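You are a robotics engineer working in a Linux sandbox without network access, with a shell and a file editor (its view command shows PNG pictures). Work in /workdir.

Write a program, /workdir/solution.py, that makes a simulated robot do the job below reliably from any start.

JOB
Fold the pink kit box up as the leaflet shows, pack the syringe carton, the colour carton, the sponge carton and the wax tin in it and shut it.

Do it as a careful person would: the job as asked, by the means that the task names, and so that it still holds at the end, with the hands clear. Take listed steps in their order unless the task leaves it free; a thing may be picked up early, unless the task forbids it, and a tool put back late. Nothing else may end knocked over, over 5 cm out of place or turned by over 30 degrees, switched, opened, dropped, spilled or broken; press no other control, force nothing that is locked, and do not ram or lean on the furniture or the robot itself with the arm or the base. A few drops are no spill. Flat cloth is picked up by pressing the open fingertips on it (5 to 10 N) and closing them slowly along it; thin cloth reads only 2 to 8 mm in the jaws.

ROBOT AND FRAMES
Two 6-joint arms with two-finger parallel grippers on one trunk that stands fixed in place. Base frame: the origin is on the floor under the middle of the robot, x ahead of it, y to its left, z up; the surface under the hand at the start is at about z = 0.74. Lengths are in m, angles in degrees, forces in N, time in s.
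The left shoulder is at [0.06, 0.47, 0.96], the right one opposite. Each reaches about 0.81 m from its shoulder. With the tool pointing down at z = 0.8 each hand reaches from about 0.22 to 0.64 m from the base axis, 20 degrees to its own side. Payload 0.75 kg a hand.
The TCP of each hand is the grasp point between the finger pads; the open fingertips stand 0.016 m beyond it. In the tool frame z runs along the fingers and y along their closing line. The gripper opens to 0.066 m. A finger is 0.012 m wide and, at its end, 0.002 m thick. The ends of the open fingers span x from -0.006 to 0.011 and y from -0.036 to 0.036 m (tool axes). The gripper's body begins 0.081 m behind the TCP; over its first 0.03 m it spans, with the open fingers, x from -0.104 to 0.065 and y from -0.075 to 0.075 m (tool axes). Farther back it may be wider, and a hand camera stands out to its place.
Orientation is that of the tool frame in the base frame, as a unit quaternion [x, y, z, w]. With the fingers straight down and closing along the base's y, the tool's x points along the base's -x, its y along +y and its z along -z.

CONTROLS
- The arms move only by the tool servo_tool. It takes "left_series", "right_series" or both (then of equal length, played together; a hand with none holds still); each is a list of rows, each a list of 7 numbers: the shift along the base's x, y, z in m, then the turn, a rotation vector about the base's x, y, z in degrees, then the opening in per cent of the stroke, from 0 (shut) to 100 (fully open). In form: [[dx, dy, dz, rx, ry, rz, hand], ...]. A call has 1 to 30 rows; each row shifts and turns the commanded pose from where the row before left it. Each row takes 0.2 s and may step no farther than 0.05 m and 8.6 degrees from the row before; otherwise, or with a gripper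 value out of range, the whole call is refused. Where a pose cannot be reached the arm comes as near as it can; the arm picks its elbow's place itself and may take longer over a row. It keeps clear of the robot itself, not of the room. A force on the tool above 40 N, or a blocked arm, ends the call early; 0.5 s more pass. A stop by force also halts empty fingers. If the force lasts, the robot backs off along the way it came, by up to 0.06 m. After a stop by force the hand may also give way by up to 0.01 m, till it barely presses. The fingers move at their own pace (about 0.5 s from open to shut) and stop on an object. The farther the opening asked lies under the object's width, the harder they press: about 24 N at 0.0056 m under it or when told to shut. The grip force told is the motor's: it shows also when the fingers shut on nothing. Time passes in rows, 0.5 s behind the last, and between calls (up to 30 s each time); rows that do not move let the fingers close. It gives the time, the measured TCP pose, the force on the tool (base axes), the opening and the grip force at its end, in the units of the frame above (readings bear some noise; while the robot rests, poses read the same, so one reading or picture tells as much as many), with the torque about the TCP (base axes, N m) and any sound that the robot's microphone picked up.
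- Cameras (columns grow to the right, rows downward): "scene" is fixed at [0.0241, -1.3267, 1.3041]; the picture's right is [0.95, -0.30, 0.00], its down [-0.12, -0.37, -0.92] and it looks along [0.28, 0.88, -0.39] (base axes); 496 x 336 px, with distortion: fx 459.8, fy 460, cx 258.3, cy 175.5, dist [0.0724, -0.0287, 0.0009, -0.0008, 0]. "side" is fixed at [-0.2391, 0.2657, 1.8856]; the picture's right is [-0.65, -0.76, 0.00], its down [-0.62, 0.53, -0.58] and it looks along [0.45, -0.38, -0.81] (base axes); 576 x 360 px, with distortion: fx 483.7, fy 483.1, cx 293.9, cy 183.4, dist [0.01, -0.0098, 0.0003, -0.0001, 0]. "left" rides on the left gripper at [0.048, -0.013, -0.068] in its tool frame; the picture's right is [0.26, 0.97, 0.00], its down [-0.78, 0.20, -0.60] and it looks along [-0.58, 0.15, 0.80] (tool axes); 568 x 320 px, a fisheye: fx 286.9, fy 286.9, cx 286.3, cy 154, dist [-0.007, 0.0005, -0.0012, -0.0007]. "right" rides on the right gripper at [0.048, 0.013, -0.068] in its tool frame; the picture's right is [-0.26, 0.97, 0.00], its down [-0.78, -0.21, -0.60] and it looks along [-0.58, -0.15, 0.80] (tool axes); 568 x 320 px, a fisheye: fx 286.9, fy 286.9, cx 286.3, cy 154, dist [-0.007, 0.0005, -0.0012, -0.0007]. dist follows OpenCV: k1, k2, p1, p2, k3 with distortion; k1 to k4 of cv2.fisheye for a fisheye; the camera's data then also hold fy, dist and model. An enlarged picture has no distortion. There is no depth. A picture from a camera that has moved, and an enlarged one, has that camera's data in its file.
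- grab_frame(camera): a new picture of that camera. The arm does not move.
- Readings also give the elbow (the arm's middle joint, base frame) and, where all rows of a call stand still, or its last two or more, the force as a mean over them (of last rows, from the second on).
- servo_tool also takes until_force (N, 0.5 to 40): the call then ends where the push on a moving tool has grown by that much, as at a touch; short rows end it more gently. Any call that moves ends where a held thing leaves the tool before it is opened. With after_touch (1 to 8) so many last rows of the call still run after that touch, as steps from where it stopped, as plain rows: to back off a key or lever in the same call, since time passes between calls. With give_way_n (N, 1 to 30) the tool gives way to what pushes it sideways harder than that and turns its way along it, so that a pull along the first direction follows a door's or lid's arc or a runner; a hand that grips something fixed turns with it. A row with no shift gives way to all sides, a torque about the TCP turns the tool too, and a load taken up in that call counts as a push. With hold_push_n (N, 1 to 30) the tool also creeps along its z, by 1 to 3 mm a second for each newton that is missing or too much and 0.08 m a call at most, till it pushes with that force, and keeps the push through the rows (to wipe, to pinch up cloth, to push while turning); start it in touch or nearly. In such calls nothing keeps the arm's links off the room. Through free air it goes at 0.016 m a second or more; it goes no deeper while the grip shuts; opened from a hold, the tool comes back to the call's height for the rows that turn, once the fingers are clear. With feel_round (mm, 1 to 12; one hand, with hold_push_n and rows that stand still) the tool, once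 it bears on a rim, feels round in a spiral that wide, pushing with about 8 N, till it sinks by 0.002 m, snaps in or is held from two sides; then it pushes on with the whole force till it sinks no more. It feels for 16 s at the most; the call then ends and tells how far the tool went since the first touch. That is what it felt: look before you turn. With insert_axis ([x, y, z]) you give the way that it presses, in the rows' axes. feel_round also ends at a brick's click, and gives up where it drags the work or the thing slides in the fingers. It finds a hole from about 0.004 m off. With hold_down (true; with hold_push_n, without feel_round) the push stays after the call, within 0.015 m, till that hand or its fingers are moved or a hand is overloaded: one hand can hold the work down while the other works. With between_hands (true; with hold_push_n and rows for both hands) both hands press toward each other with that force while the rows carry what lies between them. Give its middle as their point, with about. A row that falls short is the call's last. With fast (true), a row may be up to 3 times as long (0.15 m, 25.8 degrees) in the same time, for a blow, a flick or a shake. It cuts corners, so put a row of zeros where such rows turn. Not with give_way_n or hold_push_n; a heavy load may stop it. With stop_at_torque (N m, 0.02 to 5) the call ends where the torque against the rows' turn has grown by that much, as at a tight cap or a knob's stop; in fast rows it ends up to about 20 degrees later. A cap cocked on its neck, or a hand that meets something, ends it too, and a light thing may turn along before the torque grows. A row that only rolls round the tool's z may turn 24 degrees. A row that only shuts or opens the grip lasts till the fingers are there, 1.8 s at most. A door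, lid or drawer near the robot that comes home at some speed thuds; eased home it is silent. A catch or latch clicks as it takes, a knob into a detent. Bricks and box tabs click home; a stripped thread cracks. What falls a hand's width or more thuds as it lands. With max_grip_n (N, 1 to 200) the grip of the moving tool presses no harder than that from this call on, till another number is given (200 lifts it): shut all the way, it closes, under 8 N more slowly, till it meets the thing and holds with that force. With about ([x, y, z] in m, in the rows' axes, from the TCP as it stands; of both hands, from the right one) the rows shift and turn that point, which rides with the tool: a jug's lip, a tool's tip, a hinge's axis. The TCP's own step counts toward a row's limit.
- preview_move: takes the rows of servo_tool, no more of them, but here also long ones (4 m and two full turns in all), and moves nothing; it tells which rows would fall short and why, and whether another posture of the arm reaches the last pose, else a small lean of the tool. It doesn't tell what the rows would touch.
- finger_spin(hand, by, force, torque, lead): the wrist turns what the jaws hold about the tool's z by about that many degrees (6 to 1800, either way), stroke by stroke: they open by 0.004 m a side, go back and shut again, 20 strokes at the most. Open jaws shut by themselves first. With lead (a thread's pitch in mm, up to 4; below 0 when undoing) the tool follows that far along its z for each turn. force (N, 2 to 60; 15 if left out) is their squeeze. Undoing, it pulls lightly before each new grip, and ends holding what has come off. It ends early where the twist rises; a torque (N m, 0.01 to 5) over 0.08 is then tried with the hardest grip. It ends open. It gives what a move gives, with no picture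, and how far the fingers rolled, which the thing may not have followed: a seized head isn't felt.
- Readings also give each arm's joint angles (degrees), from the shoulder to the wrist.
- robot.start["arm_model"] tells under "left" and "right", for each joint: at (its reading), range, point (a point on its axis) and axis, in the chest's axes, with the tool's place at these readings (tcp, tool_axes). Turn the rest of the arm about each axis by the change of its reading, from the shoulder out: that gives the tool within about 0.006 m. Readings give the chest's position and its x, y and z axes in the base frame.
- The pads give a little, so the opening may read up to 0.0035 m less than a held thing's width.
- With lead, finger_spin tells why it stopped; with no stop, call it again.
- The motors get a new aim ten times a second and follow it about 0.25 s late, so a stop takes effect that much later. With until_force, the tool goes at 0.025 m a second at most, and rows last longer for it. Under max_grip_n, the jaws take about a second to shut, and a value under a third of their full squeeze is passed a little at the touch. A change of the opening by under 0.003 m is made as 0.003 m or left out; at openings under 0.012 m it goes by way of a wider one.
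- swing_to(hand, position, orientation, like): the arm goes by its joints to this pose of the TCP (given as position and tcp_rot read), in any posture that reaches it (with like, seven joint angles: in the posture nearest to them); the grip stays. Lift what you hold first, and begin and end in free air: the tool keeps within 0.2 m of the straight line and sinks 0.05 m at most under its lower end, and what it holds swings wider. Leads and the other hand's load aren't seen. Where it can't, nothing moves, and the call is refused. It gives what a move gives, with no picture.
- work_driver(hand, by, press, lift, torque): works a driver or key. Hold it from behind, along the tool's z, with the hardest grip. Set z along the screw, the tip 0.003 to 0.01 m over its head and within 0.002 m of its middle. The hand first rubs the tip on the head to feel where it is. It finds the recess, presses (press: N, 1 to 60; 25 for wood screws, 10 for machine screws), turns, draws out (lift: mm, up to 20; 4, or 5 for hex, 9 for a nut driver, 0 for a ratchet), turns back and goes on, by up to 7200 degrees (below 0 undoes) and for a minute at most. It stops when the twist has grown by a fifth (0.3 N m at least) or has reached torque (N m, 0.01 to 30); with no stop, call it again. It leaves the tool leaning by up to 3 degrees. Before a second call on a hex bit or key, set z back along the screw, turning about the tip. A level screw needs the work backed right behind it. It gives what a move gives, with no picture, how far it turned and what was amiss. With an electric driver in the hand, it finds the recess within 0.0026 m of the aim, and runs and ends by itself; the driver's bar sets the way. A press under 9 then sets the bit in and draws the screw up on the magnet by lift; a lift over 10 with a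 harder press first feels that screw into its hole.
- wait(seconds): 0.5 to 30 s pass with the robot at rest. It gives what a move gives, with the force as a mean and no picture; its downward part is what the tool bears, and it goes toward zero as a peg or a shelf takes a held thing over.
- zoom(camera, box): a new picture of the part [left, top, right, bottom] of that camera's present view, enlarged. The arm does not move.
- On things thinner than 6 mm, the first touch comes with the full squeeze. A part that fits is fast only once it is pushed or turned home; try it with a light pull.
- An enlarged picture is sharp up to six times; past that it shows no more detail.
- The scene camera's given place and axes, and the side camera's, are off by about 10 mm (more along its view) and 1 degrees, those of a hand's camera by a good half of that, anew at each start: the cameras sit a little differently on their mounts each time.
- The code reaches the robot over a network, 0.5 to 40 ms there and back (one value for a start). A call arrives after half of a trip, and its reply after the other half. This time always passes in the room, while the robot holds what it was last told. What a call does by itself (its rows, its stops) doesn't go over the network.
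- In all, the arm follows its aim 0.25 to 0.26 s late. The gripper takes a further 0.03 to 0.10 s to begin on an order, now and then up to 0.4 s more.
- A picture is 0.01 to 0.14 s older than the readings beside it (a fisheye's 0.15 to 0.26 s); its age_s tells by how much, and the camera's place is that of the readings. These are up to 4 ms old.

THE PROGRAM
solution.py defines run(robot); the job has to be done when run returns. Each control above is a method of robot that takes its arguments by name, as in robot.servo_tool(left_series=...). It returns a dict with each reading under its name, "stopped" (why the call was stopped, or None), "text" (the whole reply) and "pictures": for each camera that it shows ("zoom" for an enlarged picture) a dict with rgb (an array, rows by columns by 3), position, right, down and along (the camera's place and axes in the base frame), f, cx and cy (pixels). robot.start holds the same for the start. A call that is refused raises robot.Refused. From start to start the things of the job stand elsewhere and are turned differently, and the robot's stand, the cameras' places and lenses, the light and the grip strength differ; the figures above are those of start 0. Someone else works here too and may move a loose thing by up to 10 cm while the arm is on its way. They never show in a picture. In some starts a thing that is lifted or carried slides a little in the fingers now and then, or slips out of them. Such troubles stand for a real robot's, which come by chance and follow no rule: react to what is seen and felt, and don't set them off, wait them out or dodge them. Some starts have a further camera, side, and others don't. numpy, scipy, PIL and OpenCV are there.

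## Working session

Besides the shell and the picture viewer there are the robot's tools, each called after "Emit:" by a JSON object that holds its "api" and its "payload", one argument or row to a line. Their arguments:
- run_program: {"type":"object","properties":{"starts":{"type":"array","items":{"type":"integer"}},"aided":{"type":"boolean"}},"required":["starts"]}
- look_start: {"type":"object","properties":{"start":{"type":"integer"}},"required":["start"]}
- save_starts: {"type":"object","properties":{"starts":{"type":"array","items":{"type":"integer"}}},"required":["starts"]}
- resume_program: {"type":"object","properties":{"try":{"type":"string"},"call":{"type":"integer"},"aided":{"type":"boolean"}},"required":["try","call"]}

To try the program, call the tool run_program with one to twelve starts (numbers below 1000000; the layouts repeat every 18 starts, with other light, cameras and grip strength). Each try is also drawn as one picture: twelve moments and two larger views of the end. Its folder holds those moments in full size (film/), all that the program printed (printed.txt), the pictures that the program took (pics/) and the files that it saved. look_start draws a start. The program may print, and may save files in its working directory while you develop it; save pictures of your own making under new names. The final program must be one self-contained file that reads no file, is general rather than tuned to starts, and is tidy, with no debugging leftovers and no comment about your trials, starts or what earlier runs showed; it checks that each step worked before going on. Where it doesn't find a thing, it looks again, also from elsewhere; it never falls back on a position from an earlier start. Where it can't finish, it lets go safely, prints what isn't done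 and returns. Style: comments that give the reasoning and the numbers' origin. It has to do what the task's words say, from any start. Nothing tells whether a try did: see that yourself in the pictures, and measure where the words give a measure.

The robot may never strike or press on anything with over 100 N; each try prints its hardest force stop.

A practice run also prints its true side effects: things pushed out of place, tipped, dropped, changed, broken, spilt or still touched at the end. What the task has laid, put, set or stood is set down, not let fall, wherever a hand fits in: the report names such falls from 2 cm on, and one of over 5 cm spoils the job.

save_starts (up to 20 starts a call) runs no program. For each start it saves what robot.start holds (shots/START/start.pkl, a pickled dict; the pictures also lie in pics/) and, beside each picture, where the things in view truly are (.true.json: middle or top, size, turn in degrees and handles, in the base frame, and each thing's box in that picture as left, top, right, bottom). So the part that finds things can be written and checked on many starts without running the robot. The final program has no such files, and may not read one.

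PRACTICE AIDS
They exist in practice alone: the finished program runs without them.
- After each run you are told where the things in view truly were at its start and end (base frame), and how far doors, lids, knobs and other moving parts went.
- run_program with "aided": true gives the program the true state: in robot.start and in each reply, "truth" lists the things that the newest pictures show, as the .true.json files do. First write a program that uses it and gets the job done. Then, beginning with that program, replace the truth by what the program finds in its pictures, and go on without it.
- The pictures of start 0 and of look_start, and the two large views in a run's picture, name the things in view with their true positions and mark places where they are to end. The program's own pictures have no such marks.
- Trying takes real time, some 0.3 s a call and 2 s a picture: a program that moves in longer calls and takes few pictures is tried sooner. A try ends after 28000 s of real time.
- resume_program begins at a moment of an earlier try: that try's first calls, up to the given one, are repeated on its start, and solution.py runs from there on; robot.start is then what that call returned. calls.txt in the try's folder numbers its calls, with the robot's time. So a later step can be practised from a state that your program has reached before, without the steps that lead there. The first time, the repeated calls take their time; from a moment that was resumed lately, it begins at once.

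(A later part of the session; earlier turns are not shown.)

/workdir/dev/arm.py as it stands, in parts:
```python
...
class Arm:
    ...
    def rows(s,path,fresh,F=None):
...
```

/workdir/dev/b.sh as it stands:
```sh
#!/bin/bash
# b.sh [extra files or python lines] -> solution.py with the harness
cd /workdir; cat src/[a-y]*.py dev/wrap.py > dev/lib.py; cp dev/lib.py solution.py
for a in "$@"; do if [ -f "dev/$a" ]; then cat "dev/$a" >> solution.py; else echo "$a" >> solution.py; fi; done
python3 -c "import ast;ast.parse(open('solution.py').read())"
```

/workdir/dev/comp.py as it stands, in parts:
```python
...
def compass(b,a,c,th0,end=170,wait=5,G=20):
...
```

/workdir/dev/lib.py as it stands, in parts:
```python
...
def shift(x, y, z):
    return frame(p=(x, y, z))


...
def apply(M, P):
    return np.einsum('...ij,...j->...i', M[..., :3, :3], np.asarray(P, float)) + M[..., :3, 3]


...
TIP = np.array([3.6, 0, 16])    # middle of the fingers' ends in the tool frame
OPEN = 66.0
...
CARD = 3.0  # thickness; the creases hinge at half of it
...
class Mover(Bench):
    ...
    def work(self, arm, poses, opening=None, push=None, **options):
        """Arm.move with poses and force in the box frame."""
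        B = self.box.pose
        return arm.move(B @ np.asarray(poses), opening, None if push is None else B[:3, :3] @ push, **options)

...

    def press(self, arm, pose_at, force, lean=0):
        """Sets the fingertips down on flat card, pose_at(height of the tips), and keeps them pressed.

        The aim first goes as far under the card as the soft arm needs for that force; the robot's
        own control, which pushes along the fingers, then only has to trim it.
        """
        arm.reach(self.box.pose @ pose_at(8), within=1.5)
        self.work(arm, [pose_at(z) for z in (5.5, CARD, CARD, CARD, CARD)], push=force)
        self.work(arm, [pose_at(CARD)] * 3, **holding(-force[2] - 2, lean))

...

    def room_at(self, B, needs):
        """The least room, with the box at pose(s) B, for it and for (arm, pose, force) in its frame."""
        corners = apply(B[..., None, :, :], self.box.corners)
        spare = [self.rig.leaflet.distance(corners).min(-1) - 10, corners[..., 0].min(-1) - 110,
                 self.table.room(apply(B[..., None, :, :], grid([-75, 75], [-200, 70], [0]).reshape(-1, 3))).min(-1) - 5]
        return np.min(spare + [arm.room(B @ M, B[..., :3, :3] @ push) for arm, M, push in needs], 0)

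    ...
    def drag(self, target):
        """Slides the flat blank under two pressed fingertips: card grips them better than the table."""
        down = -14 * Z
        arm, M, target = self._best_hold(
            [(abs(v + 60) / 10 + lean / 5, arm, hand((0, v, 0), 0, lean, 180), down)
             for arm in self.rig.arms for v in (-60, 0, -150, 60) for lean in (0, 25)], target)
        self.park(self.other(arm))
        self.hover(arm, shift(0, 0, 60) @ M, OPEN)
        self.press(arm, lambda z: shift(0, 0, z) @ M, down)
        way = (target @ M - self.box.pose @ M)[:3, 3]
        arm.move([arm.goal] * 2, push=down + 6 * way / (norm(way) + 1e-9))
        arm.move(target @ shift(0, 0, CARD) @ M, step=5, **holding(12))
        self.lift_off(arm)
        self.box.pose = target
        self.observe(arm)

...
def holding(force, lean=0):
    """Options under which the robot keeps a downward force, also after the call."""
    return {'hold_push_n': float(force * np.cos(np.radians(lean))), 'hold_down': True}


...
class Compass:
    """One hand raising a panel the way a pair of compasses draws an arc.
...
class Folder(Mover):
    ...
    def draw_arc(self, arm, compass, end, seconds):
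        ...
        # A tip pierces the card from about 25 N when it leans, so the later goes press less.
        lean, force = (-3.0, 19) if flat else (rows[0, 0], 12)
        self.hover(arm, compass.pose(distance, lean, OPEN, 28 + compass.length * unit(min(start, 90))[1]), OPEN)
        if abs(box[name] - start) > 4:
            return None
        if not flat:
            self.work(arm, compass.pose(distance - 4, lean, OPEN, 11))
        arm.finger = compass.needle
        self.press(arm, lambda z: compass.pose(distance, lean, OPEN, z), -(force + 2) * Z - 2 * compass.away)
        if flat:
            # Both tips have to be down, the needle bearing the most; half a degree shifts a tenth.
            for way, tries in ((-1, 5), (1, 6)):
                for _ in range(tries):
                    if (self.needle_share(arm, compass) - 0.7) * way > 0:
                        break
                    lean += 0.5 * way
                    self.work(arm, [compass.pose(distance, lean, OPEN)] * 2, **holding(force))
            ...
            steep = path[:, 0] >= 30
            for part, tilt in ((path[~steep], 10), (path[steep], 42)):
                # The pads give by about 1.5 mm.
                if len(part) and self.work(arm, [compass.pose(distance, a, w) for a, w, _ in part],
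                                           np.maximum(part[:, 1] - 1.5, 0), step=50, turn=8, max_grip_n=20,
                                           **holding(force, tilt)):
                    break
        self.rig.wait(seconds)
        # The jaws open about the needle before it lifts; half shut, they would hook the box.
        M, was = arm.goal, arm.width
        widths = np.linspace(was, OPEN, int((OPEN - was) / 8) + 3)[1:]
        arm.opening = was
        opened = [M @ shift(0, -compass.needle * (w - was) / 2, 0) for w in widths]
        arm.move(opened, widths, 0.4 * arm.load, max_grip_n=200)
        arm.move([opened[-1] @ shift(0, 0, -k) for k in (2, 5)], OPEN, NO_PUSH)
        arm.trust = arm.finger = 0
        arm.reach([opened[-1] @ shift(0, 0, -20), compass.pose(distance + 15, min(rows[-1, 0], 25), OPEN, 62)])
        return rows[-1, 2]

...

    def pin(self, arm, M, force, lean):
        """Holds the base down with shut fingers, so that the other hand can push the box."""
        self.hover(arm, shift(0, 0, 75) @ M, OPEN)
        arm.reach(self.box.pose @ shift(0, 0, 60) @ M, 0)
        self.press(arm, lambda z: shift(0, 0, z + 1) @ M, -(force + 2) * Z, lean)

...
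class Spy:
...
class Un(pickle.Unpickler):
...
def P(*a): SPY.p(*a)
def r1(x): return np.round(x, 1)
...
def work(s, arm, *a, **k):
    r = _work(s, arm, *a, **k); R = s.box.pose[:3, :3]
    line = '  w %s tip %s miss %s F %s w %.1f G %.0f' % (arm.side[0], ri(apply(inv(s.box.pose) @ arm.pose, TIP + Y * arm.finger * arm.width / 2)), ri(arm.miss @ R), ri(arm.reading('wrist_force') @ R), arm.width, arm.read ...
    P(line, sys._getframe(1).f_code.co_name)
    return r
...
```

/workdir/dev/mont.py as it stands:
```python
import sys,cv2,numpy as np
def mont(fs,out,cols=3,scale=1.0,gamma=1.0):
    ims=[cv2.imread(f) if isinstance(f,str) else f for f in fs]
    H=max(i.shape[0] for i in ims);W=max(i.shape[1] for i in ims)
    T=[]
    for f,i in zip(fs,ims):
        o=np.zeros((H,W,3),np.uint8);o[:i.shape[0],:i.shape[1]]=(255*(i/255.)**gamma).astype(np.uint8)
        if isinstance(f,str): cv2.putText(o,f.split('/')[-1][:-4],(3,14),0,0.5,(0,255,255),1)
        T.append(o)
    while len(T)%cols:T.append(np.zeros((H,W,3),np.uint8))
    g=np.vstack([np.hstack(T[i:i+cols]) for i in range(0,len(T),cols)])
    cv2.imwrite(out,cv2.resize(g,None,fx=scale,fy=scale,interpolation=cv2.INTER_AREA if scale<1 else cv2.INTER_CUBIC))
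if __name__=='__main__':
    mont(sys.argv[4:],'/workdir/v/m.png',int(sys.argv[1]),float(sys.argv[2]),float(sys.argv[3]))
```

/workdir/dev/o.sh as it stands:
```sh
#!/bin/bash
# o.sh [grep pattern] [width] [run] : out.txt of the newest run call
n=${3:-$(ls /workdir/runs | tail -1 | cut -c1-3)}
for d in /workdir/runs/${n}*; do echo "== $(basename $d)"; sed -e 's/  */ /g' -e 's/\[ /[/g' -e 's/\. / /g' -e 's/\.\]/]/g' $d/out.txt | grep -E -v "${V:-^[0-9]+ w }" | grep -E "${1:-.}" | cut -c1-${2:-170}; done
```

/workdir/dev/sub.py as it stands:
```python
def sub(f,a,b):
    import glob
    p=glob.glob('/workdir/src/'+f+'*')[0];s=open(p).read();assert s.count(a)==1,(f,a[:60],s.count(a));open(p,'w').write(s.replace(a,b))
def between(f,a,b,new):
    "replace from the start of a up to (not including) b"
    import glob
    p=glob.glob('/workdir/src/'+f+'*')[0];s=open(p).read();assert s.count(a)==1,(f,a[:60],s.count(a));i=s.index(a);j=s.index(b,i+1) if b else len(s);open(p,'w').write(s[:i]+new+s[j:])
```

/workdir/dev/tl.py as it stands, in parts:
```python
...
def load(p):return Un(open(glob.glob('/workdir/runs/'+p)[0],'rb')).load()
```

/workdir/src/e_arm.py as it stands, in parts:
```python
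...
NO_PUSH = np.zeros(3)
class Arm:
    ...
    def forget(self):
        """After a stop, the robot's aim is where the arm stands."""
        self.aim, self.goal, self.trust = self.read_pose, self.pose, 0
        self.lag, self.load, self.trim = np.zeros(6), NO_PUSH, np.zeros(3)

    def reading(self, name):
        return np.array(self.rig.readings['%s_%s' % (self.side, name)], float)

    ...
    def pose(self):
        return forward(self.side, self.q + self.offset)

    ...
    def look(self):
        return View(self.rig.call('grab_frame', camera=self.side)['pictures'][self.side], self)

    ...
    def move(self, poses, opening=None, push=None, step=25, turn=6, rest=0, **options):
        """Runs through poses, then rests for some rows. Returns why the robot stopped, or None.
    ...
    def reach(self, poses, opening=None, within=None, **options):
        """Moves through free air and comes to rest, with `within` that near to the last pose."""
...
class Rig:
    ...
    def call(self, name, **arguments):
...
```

Emit:
{"api": "resume_program", "payload": {
  "try": "055_start4",
  "call": 111,
  "aided": true
}}

```text
start 4: the program ran to its end; ended at 262 s after 29 calls; force stops 0; side effects: none; picture: runs/057_start4/film.png
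truly, at the start (base frame, m): pink kit box middle [0.4, -0.085, 0.741], turned 175.0 degrees; syringe carton middle [0.437, 0.173, 0.749], turned -162.0 degrees; pink kit box inside top [0.4, -0.087, 0.743], turned 175.0 degrees; colour carton middle [0.324, 0.275, 0.749], turned -94.0 degrees; sponge carton middle [0.541, 0.097, 0.749], turned -90.0 degrees; wax tin middle [0.625, 0.196, 0.749], turned 97.0 degrees; pink kit box right side middle [0.285, -0.075, 0.741], turned to 0.0 degrees (shut 90.0, open 0.0); pink kit box right back ear middle [0.277, -0.174, 0.741], turned to 0.0 degrees (shut 90.0, open 0.0); pink kit box back wall middle [0.391, -0.185, 0.741], turned to -0.0 degrees (shut 90.0, open 0.0); pink kit box front wall middle [0.409, 0.014, 0.741], turned to -0.0 degrees (shut 90.0, open 0.0); pink kit box right front ear middle [0.295, 0.027, 0.741], turned to -0.0 degrees (shut 90.0, open 0.0); pink kit box wall top middle [0.412, 0.041, 0.741], turned to -0.0 degrees (shut 90.0, open 0.0); pink kit box left side middle [0.515, -0.096, 0.741], turned to 0.0 degrees (shut 90.0, open 0.0); pink kit box inner wall middle [0.414, 0.068, 0.741], turned to 0.0 degrees (shut 90.0, open 0.0); pink kit box right lid wing middle [0.278, -0.274, 0.741], turned to 0.0 degrees (shut 90.0, open 0.0); pink kit box lid middle [0.383, -0.28, 0.741], turned to 0.0 degrees (shut 90.0, open 0.0)
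truly, at the end (base frame, m): pink kit box middle [0.379, -0.111, 0.742], turned 175.0 degrees; syringe carton middle [0.467, 0.219, 0.749], turned 150.0 degrees; pink kit box inside top [0.379, -0.113, 0.743], turned 175.0 degrees; colour carton middle [0.324, 0.275, 0.749], turned -94.0 degrees; sponge carton middle [0.561, 0.255, 0.749], turned -120.0 degrees; wax tin middle [0.578, 0.14, 0.749], turned 51.0 degrees; pink kit box right front ear middle [0.274, 0.001, 0.742], turned to 0.0 degrees (shut 90.0, open 0.0); pink kit box right side middle [0.265, -0.101, 0.742], turned to 0.0 degrees (shut 90.0, open 0.0); pink kit box front wall middle [0.388, -0.011, 0.742], turned to 0.0 degrees (shut 90.0, open 0.0); pink kit box wall top middle [0.391, 0.016, 0.742], turned to -0.0 degrees (shut 90.0, open 0.0); pink kit box right back ear middle [0.256, -0.2, 0.742], turned to 0.0 degrees (shut 90.0, open 0.0); pink kit box inner wall middle [0.393, 0.042, 0.742], turned to -0.0 degrees (shut 90.0, open 0.0); pink kit box back wall middle [0.371, -0.211, 0.742], turned to 0.0 degrees (shut 90.0, open 0.0); pink kit box left front ear middle [0.502, -0.019, 0.747], turned to 0.0 degrees (shut 90.0, open 0.0); pink kit box left side middle [0.493, -0.121, 0.747], turned to 14.2 degrees (shut 90.0, open 0.0); pink kit box right lid wing middle [0.258, -0.299, 0.742], turned to 0.0 degrees (shut 90.0, open 0.0)
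truly, parts that move: pink kit box right side turns from 90 (shut) to 0 (open) degrees: 0 at the start, 0 to 0 on the way, 0 at the end; pink kit box right back ear turns from 90 (shut) to 0 (open) degrees: 0 at the start, 0 to 0 on the way, 0 at the end; pink kit box back wall turns from 90 (shut) to 0 (open) degrees: -0 at the start, -0 to 0.1 on the way, 0 at the end; pink kit box front wall turns from 90 (shut) to 0 (open) degrees: -0 at the start, -0 to -0 on the way, 0 at the end; pink kit box right front ear turns from 90 (shut) to 0 (open) degrees: -0 at the start, -0 to -0 on the way, 0 at the end; pink kit box wall top turns from 90 (shut) to 0 (open) degrees: -0 at the start, -0 to -0 on the way, -0 at the end; pink kit box left side turns from 90 (shut) to 0 (open) degrees: 0 at the start, 0 to 36.5 on the way, 14.2 at the end; pink kit box inner wall turns from 90 (shut) to 0 (open) degrees: 0 at the start, 0 to 0 on the way, -0 at the end
```

```bash
cd /workdir/dev && ./o.sh . 200
```

```text
== 057_start4
111 STEP 2 fold_sides t=211 cpu=0
111 best_place [380 -110 -5] room 22
123 drag [379, -113, -5]
139 ! servo_tool right hand out of reach, approached as f:row 13 (row 13: the arm would meet the robot's body; short by 0.02 m and 0.0 degrees)
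140 ! servo_tool right hand out of reach, approached as f:row 1 (row 1: the arm would meet the robot's body; short by 0.027 m and 1.0 degrees)
140 EXC .5, 160)
 ~~~~~~~~~~~~~~~~^^^^^^^^^^^^^^^^^^^^^^^^^^^^^^^^^^^^^^^^^^^
 File "solution.py", line 1639, in raise_panel
 reached = self.draw_arc(arm, compass, min(end, most), 5 if start < 27 else 30)
 File "solution.py", line 2100, in f
 r = old(s, *a, **k)
 File "solution.py", line 1626, in draw_arc
 arm.reach([opened[-1] @ shift(0, 0, -20), compass.pose(distance + 15, min(rows[-1, 0], 25), OPEN, 62)])
 ~~~~~~~~~^^^^^^^^^^^^^^^^^^^^^^^^^^^^^^^^^^^^^^^^^^^^^^^^^^^^^^^^^^^^^^^^^^^^^^^^^^^^^^^^^^^^^^^^^^^^^^
 File "solution.py", line 895, in reach
 raise Trouble('the %s arm was stopped: %s' % (self.side, stopped))
<run_path>.Trouble: the right arm was stopped: it fell short
```

```bash
cd /workdir/dev && python3 - <<'E'
from sub import *
sub('h_','''        arm.reach([opened[-1] @ shift(0, 0, -20), compass.pose(distance + 15, min(rows[-1, 0], 25), OPEN, 62)])
''','''        arm.reach([opened[-1] @ shift(0, 0, -20),
                   box.pose @ compass.pose(distance + 15, min(rows[-1, 0], 25), OPEN, 62)])
''')
E
./b.sh "RESUME='/workdir/runs/055_start4/s2.pkl'"
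```

```text
(no output)
```

Emit:
{"api": "resume_program", "payload": {
  "try": "055_start4",
  "call": 111,
  "aided": true
}}

```text
start 4: the program ran to its end; ended at 649 s after 157 calls; force stops 0; side effects: kit box flap is still touched; picture: runs/058_start4/film.png
truly, at the start (base frame, m): pink kit box middle [0.4, -0.085, 0.741], turned 175.0 degrees; syringe carton middle [0.437, 0.173, 0.749], turned -162.0 degrees; pink kit box inside top [0.4, -0.087, 0.743], turned 175.0 degrees; colour carton middle [0.324, 0.275, 0.749], turned -94.0 degrees; sponge carton middle [0.541, 0.097, 0.749], turned -90.0 degrees; wax tin middle [0.625, 0.196, 0.749], turned 97.0 degrees; pink kit box right side middle [0.285, -0.075, 0.741], turned to 0.0 degrees (shut 90.0, open 0.0); pink kit box right back ear middle [0.277, -0.174, 0.741], turned to 0.0 degrees (shut 90.0, open 0.0); pink kit box back wall middle [0.391, -0.185, 0.741], turned to -0.0 degrees (shut 90.0, open 0.0); pink kit box front wall middle [0.409, 0.014, 0.741], turned to -0.0 degrees (shut 90.0, open 0.0); pink kit box right front ear middle [0.295, 0.027, 0.741], turned to -0.0 degrees (shut 90.0, open 0.0); pink kit box wall top middle [0.412, 0.041, 0.741], turned to -0.0 degrees (shut 90.0, open 0.0); pink kit box left side middle [0.515, -0.096, 0.741], turned to 0.0 degrees (shut 90.0, open 0.0); pink kit box inner wall middle [0.414, 0.068, 0.741], turned to 0.0 degrees (shut 90.0, open 0.0); pink kit box right lid wing middle [0.278, -0.274, 0.741], turned to 0.0 degrees (shut 90.0, open 0.0); pink kit box lid middle [0.383, -0.28, 0.741], turned to 0.0 degrees (shut 90.0, open 0.0)
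truly, at the end (base frame, m): pink kit box middle [0.294, -0.267, 0.864], turned 72.0 degrees; syringe carton middle [0.467, 0.219, 0.749], turned 150.0 degrees; pink kit box inside top [0.293, -0.267, 0.867], turned 72.0 degrees; colour carton middle [0.324, 0.275, 0.749], turned -94.0 degrees; sponge carton middle [0.561, 0.255, 0.749], turned -120.0 degrees; wax tin middle [0.578, 0.14, 0.749], turned 51.0 degrees; pink kit box right back ear middle [0.276, -0.149, 0.947], turned to -33.0 degrees (shut 90.0, open 0.0); pink kit box right side middle [0.338, -0.184, 0.881], turned to 86.2 degrees (shut 90.0, open 0.0); pink kit box back wall middle [0.22, -0.243, 0.924], turned to -29.3 degrees (shut 90.0, open 0.0); pink kit box right lid wing middle [0.17, -0.117, 0.89], turned to -1.3 degrees (shut 90.0, open 0.0); pink kit box lid middle [0.14, -0.218, 0.892], turned to -46.9 degrees (shut 90.0, open 0.0); pink kit box right front ear middle [0.409, -0.19, 0.812], turned to -32.3 degrees (shut 90.0, open 0.0); pink kit box left back ear middle [0.211, -0.35, 0.949], turned to -28.9 degrees (shut 90.0, open 0.0); pink kit box left side middle [0.281, -0.359, 0.881], turned to 90.1 degrees (shut 90.0, open 0.0); pink kit box front wall middle [0.362, -0.289, 0.795], turned to 0.8 degrees (shut 90.0, open 0.0); pink kit box lid flap middle [0.067, -0.194, 0.845], turned to -0.1 degrees (shut 90.0, open 0.0)
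truly, parts that move: pink kit box right side turns from 90 (shut) to 0 (open) degrees: 0 at the start, 0 to 152.4 on the way, 86.2 at the end; pink kit box right back ear turns from 90 (shut) to 0 (open) degrees: 0 at the start, -55 to 0.3 on the way, -33 at the end; pink kit box back wall turns from 90 (shut) to 0 (open) degrees: -0 at the start, -126.1 to 0.3 on the way, -29.3 at the end; pink kit box front wall turns from 90 (shut) to 0 (open) degrees: -0 at the start, -0 to 0.8 on the way, 0.8 at the end; pink kit box right front ear turns from 90 (shut) to 0 (open) degrees: -0 at the start, -55 to 0.1 on the way, -32.3 at the end; pink kit box wall top turns from 90 (shut) to 0 (open) degrees: -0 at the start, -0 to -0 on the way, -0 at the end; pink kit box left side turns from 90 (shut) to 0 (open) degrees: 0 at the start, 0 to 153.2 on the way, 90.1 at the end; pink kit box inner wall turns from 90 (shut) to 0 (open) degrees: 0 at the start, 0 to 0 on the way, 0 at the end
```

```bash
cd /workdir/dev && ./o.sh . 200
```

```text
== 058_start4
111 STEP 2 fold_sides t=211 cpu=0
111 best_place [380 -110 -5] room 22
123 drag [380, -113, -5]
137 draw_arc fs -0 to 38
139 see r ok 231/0.92 [382 -112 -5] err [-2.8 -2.8 -0.6] fs=12(12)
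149 ! servo_tool stopped in row 7 (right hand): the held thing left the tool; the commanded pose is now the measured one
153 draw_arc fs 12 to 72
155 see r ok 223/0.88 [374 -112 -4] err [-2.6 -3.1 -0.4] fs=30(34)?8
157 see r ok 139/0.87 [376 -110 -4] err [-1.1 -1.1 -0.5] fs=32(34)
166 ! servo_tool stopped in row 21 (right hand): the held thing left the tool; the commanded pose is now the measured one
170 draw_arc fs 33 to 153
172 see r ok 200/0.91 [367 -112 -4] err [-2.5 -2.3 0 ] fs=76(77) ffe=-1(-1) fbe=-3(-1)
186 draw_arc fs 76 to 153
188 see r ok 236/0.91 [362 -114 -4] err [-2.4 -3 0.3] fs=91(91) ffe=-20(-29)?12 fbe=-30(-29)
188 best_place [390 -110 -12] room 18
190 see r ok 127/0.85 [363 -112 -4] err [-1.9 -1.3 0.1] ffe=-29(-29)
199 see r ok 242/0.91 [391 -109 -12] err [-2.3 -3.2 -0.1]
199 carry [391, -109, -12]
212 draw_arc ns 0 to 38
214 see r ok 390/0.94 [390 -108 -12] err [-2.9 -2.2 0.1] ns=16(17)
227 draw_arc ns 17 to 77
229 see r ok 381/0.92 [392 -108 -12] err [-2.3 -2.5 0.1] ns=41(41)
240 ! servo_tool stopped in row 18 (right hand): the held thing left the tool; the commanded pose is now the measured one
244 draw_arc ns 41 to 153
246 see r ok 515/0.96 [395 -110 -12] err [-1.5 -2.9 -0.1] ns=79(80) nfe=-1(-1) nbe=-2(-1)
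259 draw_arc ns 79 to 153
261 see r FAIL 20/0.07 [395 -107 -12] err [-42.1 118.3 79 ] bw=-1(-73) ns=87(89)?12 nfe=-20(-32)?12 nbe=-20(-32)?12
263 see r FAIL 11/0.05 [395 -107 -12] err [12.6 34.8 -13 ] bw=-1(-41) ns=87(89)?12 nfe=-20(-32)?12 nbe=-20(-32)?12
266 see r FAIL 23/0.10 [395 -107 -12] err [-133.7 57.3 174 ] bw=-1(-126) lid=1(-8) ns=87(89)?12 nfe=-20(-32)?12 nbe=-20(-32)?12
268 see r FAIL 19/0.13 [395 -107 -12] err [-183.4 46.6 96 ] bw=-1(-29) lid=1(-47) ns=87(86)?12 nfe=-20(-32)?12 nbe=-20(-33)?12
268 EXC 2144, in run
 job.attempt(step) if hasattr(job, 'attempt') else step()
 ~~~~^^
 File "solution.py", line 1660, in fold_sides
 self.raise_panel(Compass(name, 46.7, 0, 90), 88, 91.5, 160)
 ~~~~~~~~~~~~~~~~^^^^^^^^^^^^^^^^^^^^^^^^^^^^^^^^^^^^^^^^^^^
 File "solution.py", line 1647, in raise_panel
 self.observe(arm, name, within=2.5 if reached > 110 else 6)
 ~~~~~~~~~~~~^^^^^^^^^^^^^^^^^^^^^^^^^^^^^^^^^^^^^^^^^^^^^^^
 File "solution.py", line 1131, in observe
 raise Trouble('the %s camera did not make out the %s' % (arm.side, ' and '.join(names) or 'box'))
<run_path>.Trouble: the right camera did not make out the near side
```

```bash
cd /workdir/dev && V=xxx ./o.sh . 200 | sed -n '/^17[2-9]/p;/^18[0-6]/p;/^24[6-9]/p;/^25/p'; sed -n '135,152p' ../runs/058_start4/calls.txt; ls ../runs/058_start4/pics | tail -8; ls ../runs/058_start4/film; python3 mont.py 2 1 0.8 ../runs/058_start4/pics/*261*.png ../runs/058_start4/film/*1[01]*.png
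```

```text
172 see r ok 200/0.91 [367 -112 -4] err [-2.5 -2.3 0 ] fs=76(77) ffe=-1(-1) fbe=-3(-1)
175 w r tip [86 -2 22] miss [1 2 1] F [-2 -2 1] w 65.5 G 0 draw_arc
179 w r tip [52 1 3] miss [1 -1 0] F [1 -2 16] w 64.4 G 0 press
180 w r tip [52 1 3] miss [2 -1 0] F [3 1 14] w 64.4 G 0 press
181 w r tip [51 0 4] miss [3 0 0] F [0 0 14] w 50.3 G 0 draw_arc
182 w r tip [53 0 6] miss [-1 0 -3] F [4 3 15] w 19.2 G 7 draw_arc
186 draw_arc fs 76 to 153
246 see r ok 515/0.96 [395 -110 -12] err [-1.5 -2.9 -0.1] ns=79(80) nfe=-1(-1) nbe=-2(-1)
249 w r tip [-86 -1 25] miss [1 1 -3] F [0 0 1] w 65.9 G 0 draw_arc
252 w r tip [-51 0 3] miss [-1 0 0] F [-2 -2 18] w 64.8 G 0 press
253 w r tip [-51 0 3] miss [-1 0 0] F [-2 0 14] w 64.8 G 0 press
254 w r tip [-51 0 4] miss [0 1 0] F [-3 0 17] w 52.9 G 0 draw_arc
255 w r tip [-54 -3 4] miss [3 3 -1] F [-8 -3 17] w 19.2 G 11 draw_arc
259 draw_arc ns 79 to 153
135 256.3 s servo_tool
136 257.3 s servo_tool
137 259.0 s servo_tool
138 263.1 s servo_tool
139 263.2 s grab_frame
140 267.5 s servo_tool
141 267.6 s grab_frame
142 268.6 s servo_tool
143 269.9 s servo_tool
144 271.2 s servo_tool
145 272.6 s servo_tool
146 274.1 s servo_tool
147 275.2 s servo_tool
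148 279.2 s servo_tool
149 281.5 s servo_tool
150 287.0 s wait
151 288.4 s servo_tool
152 289.3 s servo_tool
304_right.json
304_right.png
306_right.json
306_right.png
309_right.json
309_right.png
311_right.json
311_right.png
00_211s.png
01_234s.png
02_249s.png
03_279s.png
04_296s.png
05_349s.png
06_368s.png
07_431s.png
08_457s.png
09_506s.png
10_559s.png
11_649s.png[ WARN:0@0.007] global loadsave.cpp:275 findDecoder imread_('../runs/058_start4/pics/*261*.png'): can't open/read file: check file path/integrity
Traceback (most recent call last):
  File "/workdir/dev/mont.py", line 14, in <module>
    mont(sys.argv[4:],'/workdir/v/m.png',int(sys.argv[1]),float(sys.argv[2]),float(sys.argv[3]))
    ~~~~^^^^^^^^^^^^^^^^^^^^^^^^^^^^^^^^^^^^^^^^^^^^^^^^^^^^^^^^^^^^^^^^^^^^^^^^^^^^^^^^^^^^^^^^
  File "/workdir/dev/mont.py", line 4, in mont
    H=max(i.shape[0] for i in ims);W=max(i.shape[1] for i in ims)
  File "/workdir/dev/mont.py", line 4, in <genexpr>
    H=max(i.shape[0] for i in ims);W=max(i.shape[1] for i in ims)
          ^^^^^^^
AttributeError: 'NoneType' object has no attribute 'shape'
```

```bash
cd /workdir/dev && python3 mont.py 2 1 0.7 ../runs/058_start4/pics/304_right.png ../runs/058_start4/pics/306_right.png ../runs/058_start4/film/11_649s.png ../runs/058_start4/film/10_559s.png && sed -n '250,262p' ../runs/058_start4/calls.txt
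```

```text
250 575.2 s servo_tool
251 576.6 s servo_tool
252 578.1 s servo_tool
253 579.2 s servo_tool
254 581.4 s servo_tool
255 587.3 s servo_tool
256 617.9 s wait
257 620.0 s servo_tool
258 620.9 s servo_tool
259 623.0 s servo_tool
260 627.0 s servo_tool
261 627.0 s grab_frame
262 633.3 s servo_tool
```

View /workdir/v/m.png

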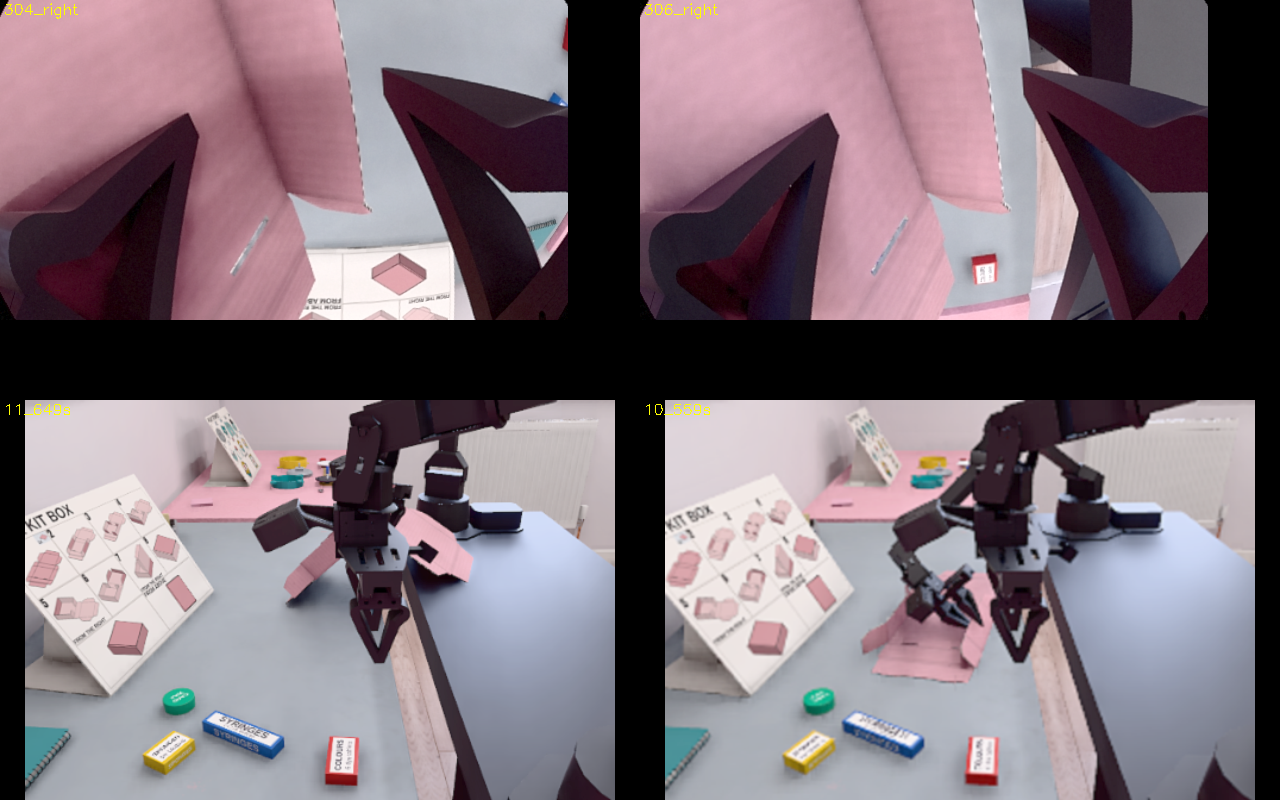

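```bash
cd /workdir/dev && cat > x1.py <<'E'
def run(robot):
    global SPY
    np.set_printoptions(suppress=True); SPY = Spy(robot)
    job,_,_,_=Un(open('/workdir/runs/058_start4/sx.pkl','rb')).load()
    rig=job.rig;rig.readings=robot.start;a=job.right
    def st(t):P(t,r1(apply(a.pose,TIP+Y*a.finger*a.width/2)),r1(a.reading('wrist_force')),r1(a.width),a.reading('grip_force'))
    a.finger=Compass('near side',46.7,0,90).needle
    st('start');g=100*a.width/66
    for k in range(10):
        rig.call('servo_tool',right_series=[[0,0,0.002,0,0,0,g],[0,0,0,0,0,0,g]]);st('up')
        if a.reading('wrist_force')[2]<3:break
    d=-a.finger*a.pose[:3,1];w=a.width
    while w<65:
        rows=[]
        for k in range(4):
            dw=min(3.5,66-w);w+=dw;rows.append([*(d*dw/2000).tolist(),0,0,0,100*w/66])
        rig.call('servo_tool',right_series=rows,max_grip_n=200);st('open')
    a.forget();a.opening=66
    a.reach(shift(0,0,50)@a.pose@shift(0,0,-15));st('lifted');a.look();P(SPY.fresh.get('pink kit box'))
E
./b.sh x1.py
```

```text
(no output)
```

Emit:
{"api": "resume_program", "payload": {
  "try": "058_start4",
  "call": 256,
  "aided": true
}}

```text
start 4: the program ran to its end; ended at 635 s after 16 calls; force stops 0; side effects: none; picture: runs/059_start4/film.png
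truly, at the start (base frame, m): pink kit box middle [0.4, -0.085, 0.741], turned 175.0 degrees; syringe carton middle [0.437, 0.173, 0.749], turned -162.0 degrees; pink kit box inside top [0.4, -0.087, 0.743], turned 175.0 degrees; colour carton middle [0.324, 0.275, 0.749], turned -94.0 degrees; sponge carton middle [0.541, 0.097, 0.749], turned -90.0 degrees; wax tin middle [0.625, 0.196, 0.749], turned 97.0 degrees; pink kit box right side middle [0.285, -0.075, 0.741], turned to 0.0 degrees (shut 90.0, open 0.0); pink kit box right back ear middle [0.277, -0.174, 0.741], turned to 0.0 degrees (shut 90.0, open 0.0); pink kit box back wall middle [0.391, -0.185, 0.741], turned to -0.0 degrees (shut 90.0, open 0.0); pink kit box front wall middle [0.409, 0.014, 0.741], turned to -0.0 degrees (shut 90.0, open 0.0); pink kit box right front ear middle [0.295, 0.027, 0.741], turned to -0.0 degrees (shut 90.0, open 0.0); pink kit box wall top middle [0.412, 0.041, 0.741], turned to -0.0 degrees (shut 90.0, open 0.0); pink kit box left side middle [0.515, -0.096, 0.741], turned to 0.0 degrees (shut 90.0, open 0.0); pink kit box inner wall middle [0.414, 0.068, 0.741], turned to 0.0 degrees (shut 90.0, open 0.0); pink kit box right lid wing middle [0.278, -0.274, 0.741], turned to 0.0 degrees (shut 90.0, open 0.0); pink kit box lid middle [0.383, -0.28, 0.741], turned to 0.0 degrees (shut 90.0, open 0.0)
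truly, at the end (base frame, m): pink kit box middle [0.407, -0.12, 0.742], turned 168.0 degrees; syringe carton middle [0.467, 0.219, 0.749], turned 150.0 degrees; pink kit box inside top [0.407, -0.122, 0.743], turned 168.0 degrees; colour carton middle [0.324, 0.275, 0.749], turned -94.0 degrees; sponge carton middle [0.561, 0.255, 0.749], turned -120.0 degrees; wax tin middle [0.578, 0.14, 0.749], turned 51.0 degrees; pink kit box right side middle [0.318, -0.101, 0.765], turned to 90.1 degrees (shut 90.0, open 0.0); pink kit box right front ear middle [0.324, -0.002, 0.765], turned to -32.4 degrees (shut 90.0, open 0.0); pink kit box right back ear middle [0.284, -0.191, 0.765], turned to -32.4 degrees (shut 90.0, open 0.0); pink kit box front wall middle [0.429, -0.022, 0.742], turned to 0.0 degrees (shut 90.0, open 0.0); pink kit box back wall middle [0.386, -0.218, 0.741], turned to -0.0 degrees (shut 90.0, open 0.0); pink kit box left side middle [0.497, -0.14, 0.765], turned to 90.1 degrees (shut 90.0, open 0.0); pink kit box wall top middle [0.434, 0.004, 0.742], turned to -0.0 degrees (shut 90.0, open 0.0); pink kit box inner wall middle [0.44, 0.03, 0.742], turned to -0.0 degrees (shut 90.0, open 0.0); pink kit box left front ear middle [0.532, -0.046, 0.765], turned to -28.9 degrees (shut 90.0, open 0.0); pink kit box left back ear middle [0.489, -0.237, 0.765], turned to -29.0 degrees (shut 90.0, open 0.0)
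truly, parts that move: pink kit box right side turns from 90 (shut) to 0 (open) degrees: 0 at the start, 0 to 154.6 on the way, 90.1 at the end; pink kit box right back ear turns from 90 (shut) to 0 (open) degrees: 0 at the start, -59.7 to 0.3 on the way, -32.4 at the end; pink kit box back wall turns from 90 (shut) to 0 (open) degrees: -0 at the start, -0 to 0.3 on the way, -0 at the end; pink kit box front wall turns from 90 (shut) to 0 (open) degrees: -0 at the start, -0 to 0.1 on the way, 0 at the end; pink kit box right front ear turns from 90 (shut) to 0 (open) degrees: -0 at the start, -59.7 to 0.1 on the way, -32.4 at the end; pink kit box wall top turns from 90 (shut) to 0 (open) degrees: -0 at the start, -0 to -0 on the way, -0 at the end; pink kit box left side turns from 90 (shut) to 0 (open) degrees: 0 at the start, 0 to 153.2 on the way, 90.1 at the end; pink kit box inner wall turns from 90 (shut) to 0 (open) degrees: 0 at the start, 0 to 0 on the way, -0 at the end
```

```bash
cd /workdir/dev && ./o.sh . 200
```

```text
== 059_start4
0 start [343.1 -97.8 3.8] [-5.6 -0.1 16.3] 17.4 0.1
1 up [343.1 -97.8 3.9] [-2.4 1.3 15.3] 17.4 0.0
2 up [343.2 -97.8 3.9] [-2.4 3.9 14 ] 17.4 0.1
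3 up [343.2 -97.8 3.8] [-3.2 2.7 13.1] 17.8 0.0
4 up [343.3 -97.9 3.9] [-0.6 2.9 9.7] 16.6 5.3
5 up [343.3 -98 3.9] [0.3 4.5 7.3] 16.6 5.1
6 up [343.3 -98.1 3.9] [0.1 6.4 6.6] 16.6 4.7
7 up [343.3 -99.3 3.9] [1.2 4.7 5.8] 16.3 4.3
8 up [343.9 -101 3.8] [2 3.9 3.9] 16.6 4.7
9 up [344.5 -102.9 3.9] [2.3 4.4 3.2] 16.6 4.6
10 up [345.4 -104.3 3.9] [2.2 3.2 1.9] 16.6 4.8
11 open [348.7 -107.5 4.2] [3 4 2.7] 31.1 0.0
12 open [351.7 -109.1 4.7] [3.9 3.7 2.9] 44.4 0.0
13 open [352.1 -109.9 4.7] [3.9 3.4 2.1] 58.5 0.1
14 open [352.7 -110 4.5] [3 3.3 2.2] 65.1 0.2
15 lifted [362.7 -114.2 63.2] [0.4 -0.4 -2.4] 65.5 0.0
16 {'name': 'pink kit box', 'centre': [0.407, -0.12, 0.742], 'size': [0.183, 0.153, 0.003], 'yaw': 168.0, 'tilt': 0, 'foot_top_z': [0.74, 0.743]}
```

```bash
cd /workdir/dev && python3 - <<'E'
from sub import *
between('g_','    def press(self, arm','    def room_at(','''    def press(self, arm, pose_at, force, lean=0, sideways=NO_PUSH):
        """Sets the fingertips down on flat card, pose_at(height of the tips), and keeps them pressed.

        The aim first goes as far under the card as the soft arm needs for that force; the robot's
        own control, which pushes along the fingers, then only has to trim it.
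        """
        arm.reach(self.box.pose @ pose_at(8), within=1.5)
        self.work(arm, [pose_at(z) for z in (5.5, CARD, CARD, CARD, CARD)], push=sideways - (force - 1) * Z)
        self.work(arm, [pose_at(CARD)] * 4, **holding(force, lean))

    def unload(self, arm):
        """Takes the force off until the tips have just left the card."""
        M, pressed = arm.goal, apply(arm.pose, TIP)[2]
        for rise in range(2, 16, 3):
            arm.move([shift(0, 0, rise) @ M] * 3, push=NO_PUSH)
            if apply(arm.pose, TIP)[2] > pressed + 0.7:
                break
        arm.trust = 0

    def lift_off(self, arm, height=70):
        """Takes the force off before moving away: a pressed tip would drag the card along."""
        self.unload(arm)
        arm.finger = 0
        arm.reach(shift(0, 0, height) @ arm.pose)

''')
sub('g_','self.press(arm, lambda z: shift(0, 0, z) @ M, down)','self.press(arm, lambda z: shift(0, 0, z) @ M, 13)')
sub('h_','-(force + 2) * Z - 2 * compass.away)','force, sideways=-2 * compass.away)')
sub('h_','M, -(force + 2) * Z, lean)','M, force, lean)')
between('h_','        # The jaws open about the needle','        return rows[-1, 2]','''        # Opening under load would drive the needle into the card, where it sticks fast.
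        arm.opening = was = arm.width
        self.unload(arm)
        widths = np.linspace(was, OPEN, int((OPEN - was) / 5) + 3)[1:]
        opened = [shift(0, 0, 1) @ arm.goal @ shift(0, -compass.needle * (w - was) / 2, 0) for w in widths]
        arm.move(opened, widths, max_grip_n=200)
        arm.finger = 0
        arm.reach([arm.pose @ shift(0, 0, -20), box.pose @ compass.pose(distance + 15, min(rows[-1, 0], 25), OPEN, 62)],
                  OPEN)
''')
E
./b.sh "RESUME='/workdir/runs/055_start4/s2.pkl'"
```

```text
(no output)
```

Emit:
{"api": "resume_program", "payload": {
  "try": "055_start4",
  "call": 111,
  "aided": true
}}

```text
start 4: the program ran to its end; ended at 1139 s after 342 calls; force stops 0; side effects: kit box is still touched; kit box front is still touched; kit box inner is still touched; picture: runs/060_start4/film.png
truly, at the start (base frame, m): pink kit box middle [0.4, -0.085, 0.741], turned 175.0 degrees; syringe carton middle [0.437, 0.173, 0.749], turned -162.0 degrees; pink kit box inside top [0.4, -0.087, 0.743], turned 175.0 degrees; colour carton middle [0.324, 0.275, 0.749], turned -94.0 degrees; sponge carton middle [0.541, 0.097, 0.749], turned -90.0 degrees; wax tin middle [0.625, 0.196, 0.749], turned 97.0 degrees; pink kit box right side middle [0.285, -0.075, 0.741], turned to 0.0 degrees (shut 90.0, open 0.0); pink kit box right back ear middle [0.277, -0.174, 0.741], turned to 0.0 degrees (shut 90.0, open 0.0); pink kit box back wall middle [0.391, -0.185, 0.741], turned to -0.0 degrees (shut 90.0, open 0.0); pink kit box front wall middle [0.409, 0.014, 0.741], turned to -0.0 degrees (shut 90.0, open 0.0); pink kit box right front ear middle [0.295, 0.027, 0.741], turned to -0.0 degrees (shut 90.0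, open 0.0); pink kit box wall top middle [0.412, 0.041, 0.741], turned to -0.0 degrees (shut 90.0, open 0.0); pink kit box left side middle [0.515, -0.096, 0.741], turned to 0.0 degrees (shut 90.0, open 0.0); pink kit box inner wall middle [0.414, 0.068, 0.741], turned to 0.0 degrees (shut 90.0, open 0.0); pink kit box right lid wing middle [0.278, -0.274, 0.741], turned to 0.0 degrees (shut 90.0, open 0.0); pink kit box lid middle [0.383, -0.28, 0.741], turned to 0.0 degrees (shut 90.0, open 0.0)
truly, at the end (base frame, m): pink kit box middle [0.411, -0.023, 0.741], turned -178.0 degrees; syringe carton middle [0.439, 0.28, 0.749], turned 1.0 degrees; pink kit box inside top [0.411, -0.025, 0.743], turned -178.0 degrees; colour carton middle [0.324, 0.275, 0.749], turned -94.0 degrees; sponge carton middle [0.561, 0.255, 0.749], turned -120.0 degrees; wax tin middle [0.578, 0.14, 0.749], turned 51.0 degrees; pink kit box left front ear middle [0.47, 0.052, 0.764], turned to 89.6 degrees (shut 90.0, open 0.0); pink kit box wall top middle [0.408, 0.051, 0.788], turned to 97.2 degrees (shut 90.0, open 0.0); pink kit box back wall middle [0.414, -0.123, 0.741], turned to 0.0 degrees (shut 90.0, open 0.0); pink kit box inner wall middle [0.409, 0.035, 0.768], turned to 51.7 degrees (shut 90.0, open 0.0); pink kit box left back ear middle [0.478, -0.094, 0.764], turned to 90.7 degrees (shut 90.0, open 0.0); pink kit box front wall middle [0.408, 0.054, 0.765], turned to 88.6 degrees (shut 90.0, open 0.0); pink kit box left side middle [0.502, -0.02, 0.765], turned to 91.4 degrees (shut 90.0, open 0.0); pink kit box right back ear middle [0.348, -0.097, 0.765], turned to 92.2 degrees (shut 90.0, open 0.0); pink kit box right side middle [0.319, -0.026, 0.765], turned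 to 90.2 degrees (shut 90.0, open 0.0); pink kit box right front ear middle [0.346, 0.048, 0.765], turned to 89.5 degrees (shut 90.0, open 0.0)
truly, parts that move: pink kit box right side turns from 90 (shut) to 0 (open) degrees: 0 at the start, 0 to 152.1 on the way, 90.2 at the end; pink kit box right back ear turns from 90 (shut) to 0 (open) degrees: 0 at the start, -50.8 to 155.6 on the way, 92.2 at the end; pink kit box back wall turns from 90 (shut) to 0 (open) degrees: -0 at the start, -0.4 to 0.3 on the way, 0 at the end; pink kit box front wall turns from 90 (shut) to 0 (open) degrees: -0 at the start, -0.1 to 90.6 on the way, 88.6 at the end; pink kit box right front ear turns from 90 (shut) to 0 (open) degrees: -0 at the start, -50.8 to 142.2 on the way, 89.5 at the end; pink kit box wall top turns from 90 (shut) to 0 (open) degrees: -0 at the start, -0 to 97.7 on the way, 97.2 at the end; pink kit box left side turns from 90 (shut) to 0 (open) degrees: 0 at the start, 0 to 152.5 on the way, 91.4 at the end; pink kit box inner wall turns from 90 (shut) to 0 (open) degrees: 0 at the start, 0 to 51.8 on the way, 51.7 at the end
```

```bash
cd /workdir/dev && ./o.sh . 200
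```

```text
== 060_start4
111 STEP 2 fold_sides t=211 cpu=0
111 best_place [380 -110 -5] room 22
124 drag [380, -113, -5]
138 draw_arc fs -0 to 38
140 see r ok 233/0.92 [382 -111 -5] err [-2.7 -2.5 0.1] fs=12(13)
154 draw_arc fs 12 to 72
156 see r ok 232/0.86 [372 -112 -4] err [-3 -2.7 -0.2] fs=18(38)?4
158 see r ok 111/0.85 [372 -109 -4] err [-2.9 0.7 -0.3] fs=31(38)
158 draw_arc fs 31 to None
160 see r ok 108/0.84 [372 -108 -4] err [-2.9 1.4 -0.3] fs=33(38)
173 draw_arc fs 33 to 153
175 see r ok 219/0.91 [354 -110 -2] err [-2.4 -1.3 -0.2] fs=79(80) ffe=-2(-1) fbe=-2(-1)
189 draw_arc fs 79 to 153
191 see r ok 229/0.91 [346 -112 -2] err [-3.3 -2.9 -0.5] fs=90(91) ffe=-20(-28)?12 fbe=-28(-28)
191 best_place [390 -110 -12] room 18
193 see r ok 136/0.87 [347 -111 -2] err [-2.3 -1.6 -0.7] ffe=-27(-28)
204 carry [390, -110, -12]
217 draw_arc ns 0 to 38
219 see r ok 387/0.93 [390 -109 -12] err [-2.4 -1.9 -0.1] ns=16(17)
229 ! servo_tool stopped in row 7 (right hand): the held thing left the tool; the commanded pose is now the measured one
234 draw_arc ns 16 to 77
236 see r ok 386/0.94 [403 -114 -13] err [-2.9 -2.7 -0.1] ns=32(32)
249 draw_arc ns 32 to 153
251 see r ok 486/0.96 [424 -120 -15] err [-1.5 -3.9 -0.2] ns=78(79) nfe=-20(-1)?12 nbe=-1(-1)
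253 see r ok 128/0.86 [425 -118 -15] err [-1.8 -1.3 0 ] nfe=-1(-1)
264 draw_arc ns 78 to 153
266 see r ok 529/0.94 [435 -122 -16] err [-1.3 -2.7 -0.5] ns=91(92) nfe=-30(-30) nbe=-30(-30)
266 STEP 3 fold_ears t=637 cpu=7
266 best_place [400 -20 0] room 18
276 pick syr l True at [466 216 149] err [-0.9 -3.2 -1.3] lean 0 w 29.2 G 7.4
290 bring True [440 276 0]
306 see r ok 267/0.92 [399 -22 0] err [-2.7 -3.6 -0.3]
306 carry [399, -22, 0]
309 see l ok 177/0.90 [399 -22 0] err [-3.1 -4.2 -0.4]
317 see r ok 143/0.87 [398 -20 0] err [-3.8 -2 -0 ]
325 sweep_ear nbe to 154
327 see r ok 476/0.94 [400 -20 0] err [-2.4 -3.1 -0.5] ns=88(85) nbe=93(92)
329 see r ok 227/0.92 [400 -20 0] err [-2.3 -3.4 -0.5] ns=88(85)
331 see r ok 173/0.88 [400 -20 -1] err [-2 -2.5 -0.7] ns=88(85)
339 sweep_ear fbe to 154
341 see r ok 190/0.90 [400 -20 1] err [-2.5 -3.5 -0.4] fs=89(83) fbe=93(92) ns=88(85)
346 see r ok 139/0.87 [399 -17 1] err [-2 -1.8 -0.4] fs=88(83) ns=88(85)
352 see l ok 494/0.95 [399 -18 1] err [-2.9 -3.2 -0.2] fs=88(83)
354 see l ok 254/0.90 [400 -18 1] err [-2.6 -3.1 -0.1] fs=87(83)
362 sweep_ear nfe to 145
364 see l ok 457/0.94 [400 -19 1] err [-2.5 -3.1 0.1] fs=87(83) nfe=86(85)
366 see l ok 224/0.91 [399 -19 1] err [-3 -3.1 -0.4]
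368 see l ok 229/0.85 [400 -21 1] err [-2.1 -5.2 -0.2]
378 sweep_ear ffe to 145
380 see l ok 140/0.77 [399 -19 1] err [-3.5 -3.2 -0.4] ffe=83(88)?17
382 see l ok 325/0.89 [400 -21 1] err [-1.9 -5.3 -0.2] ffe=87(88)
384 STEP 4 raise_front t=985 cpu=16
387 see l ok 75/0.79 [399 -20 1] err [-2.4 -3.4 -0.1]
398 draw_arc iw 0 to 37
400 see l ok 124/0.82 [399 -22 1] err [-2.2 -3.4 -0.3] iw=8(8)?5
402 see l ok 156/0.89 [399 -22 1] err [-2 -4.3 -0.2] iw=8(8)?4
405 see l ok 425/0.92 [399 -22 1] err [-1.7 -4.4 -0.3] iw=7(8)?4
407 see l ok 257/0.84 [399 -22 1] err [-2.3 -3.7 -0.4]
416 see l ok 162/0.82 [404 -20 1] err [-3.7 -3.3 0.1] fs=87(92)
424 see l ok 181/0.76 [405 -23 2] err [-2.9 -3.8 -0.5] fw=47(47) wt=3(4)?9 iw=8(10)?8 fs=87(91)
426 see l ok 408/0.87 [406 -25 1] err [-2.1 -5.7 -0.6] wt=3(4)?6 iw=8(10)?6 fs=88(91)
428 STEP 5 roll_front t=1102 cpu=19
431 see r ok 91/0.81 [404 -22 1] err [-3.3 -2.1 -0.7] wt=4(4)?6 iw=8(10)?6 fs=88(91)
440 see l ok 182/0.87 [409 -26 2] err [-2.5 -3.2 -0.2] wt=4(4)?5 iw=9(10)?5 fs=88(92)
453 ! servo_tool stopped in row 2 (left hand): the held thing left the tool; the commanded pose is now the measured one
453 EXC Traceback (most recent call last):
 File "solution.py", line 2151, in run
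 job.attempt(step) if hasattr(job, 'attempt') else step()
 ~~~~^^
 File "solution.py", line 1810, in roll_front
 raise Trouble('the inner wall jammed')
<run_path>.Trouble: the inner wall jammed
```

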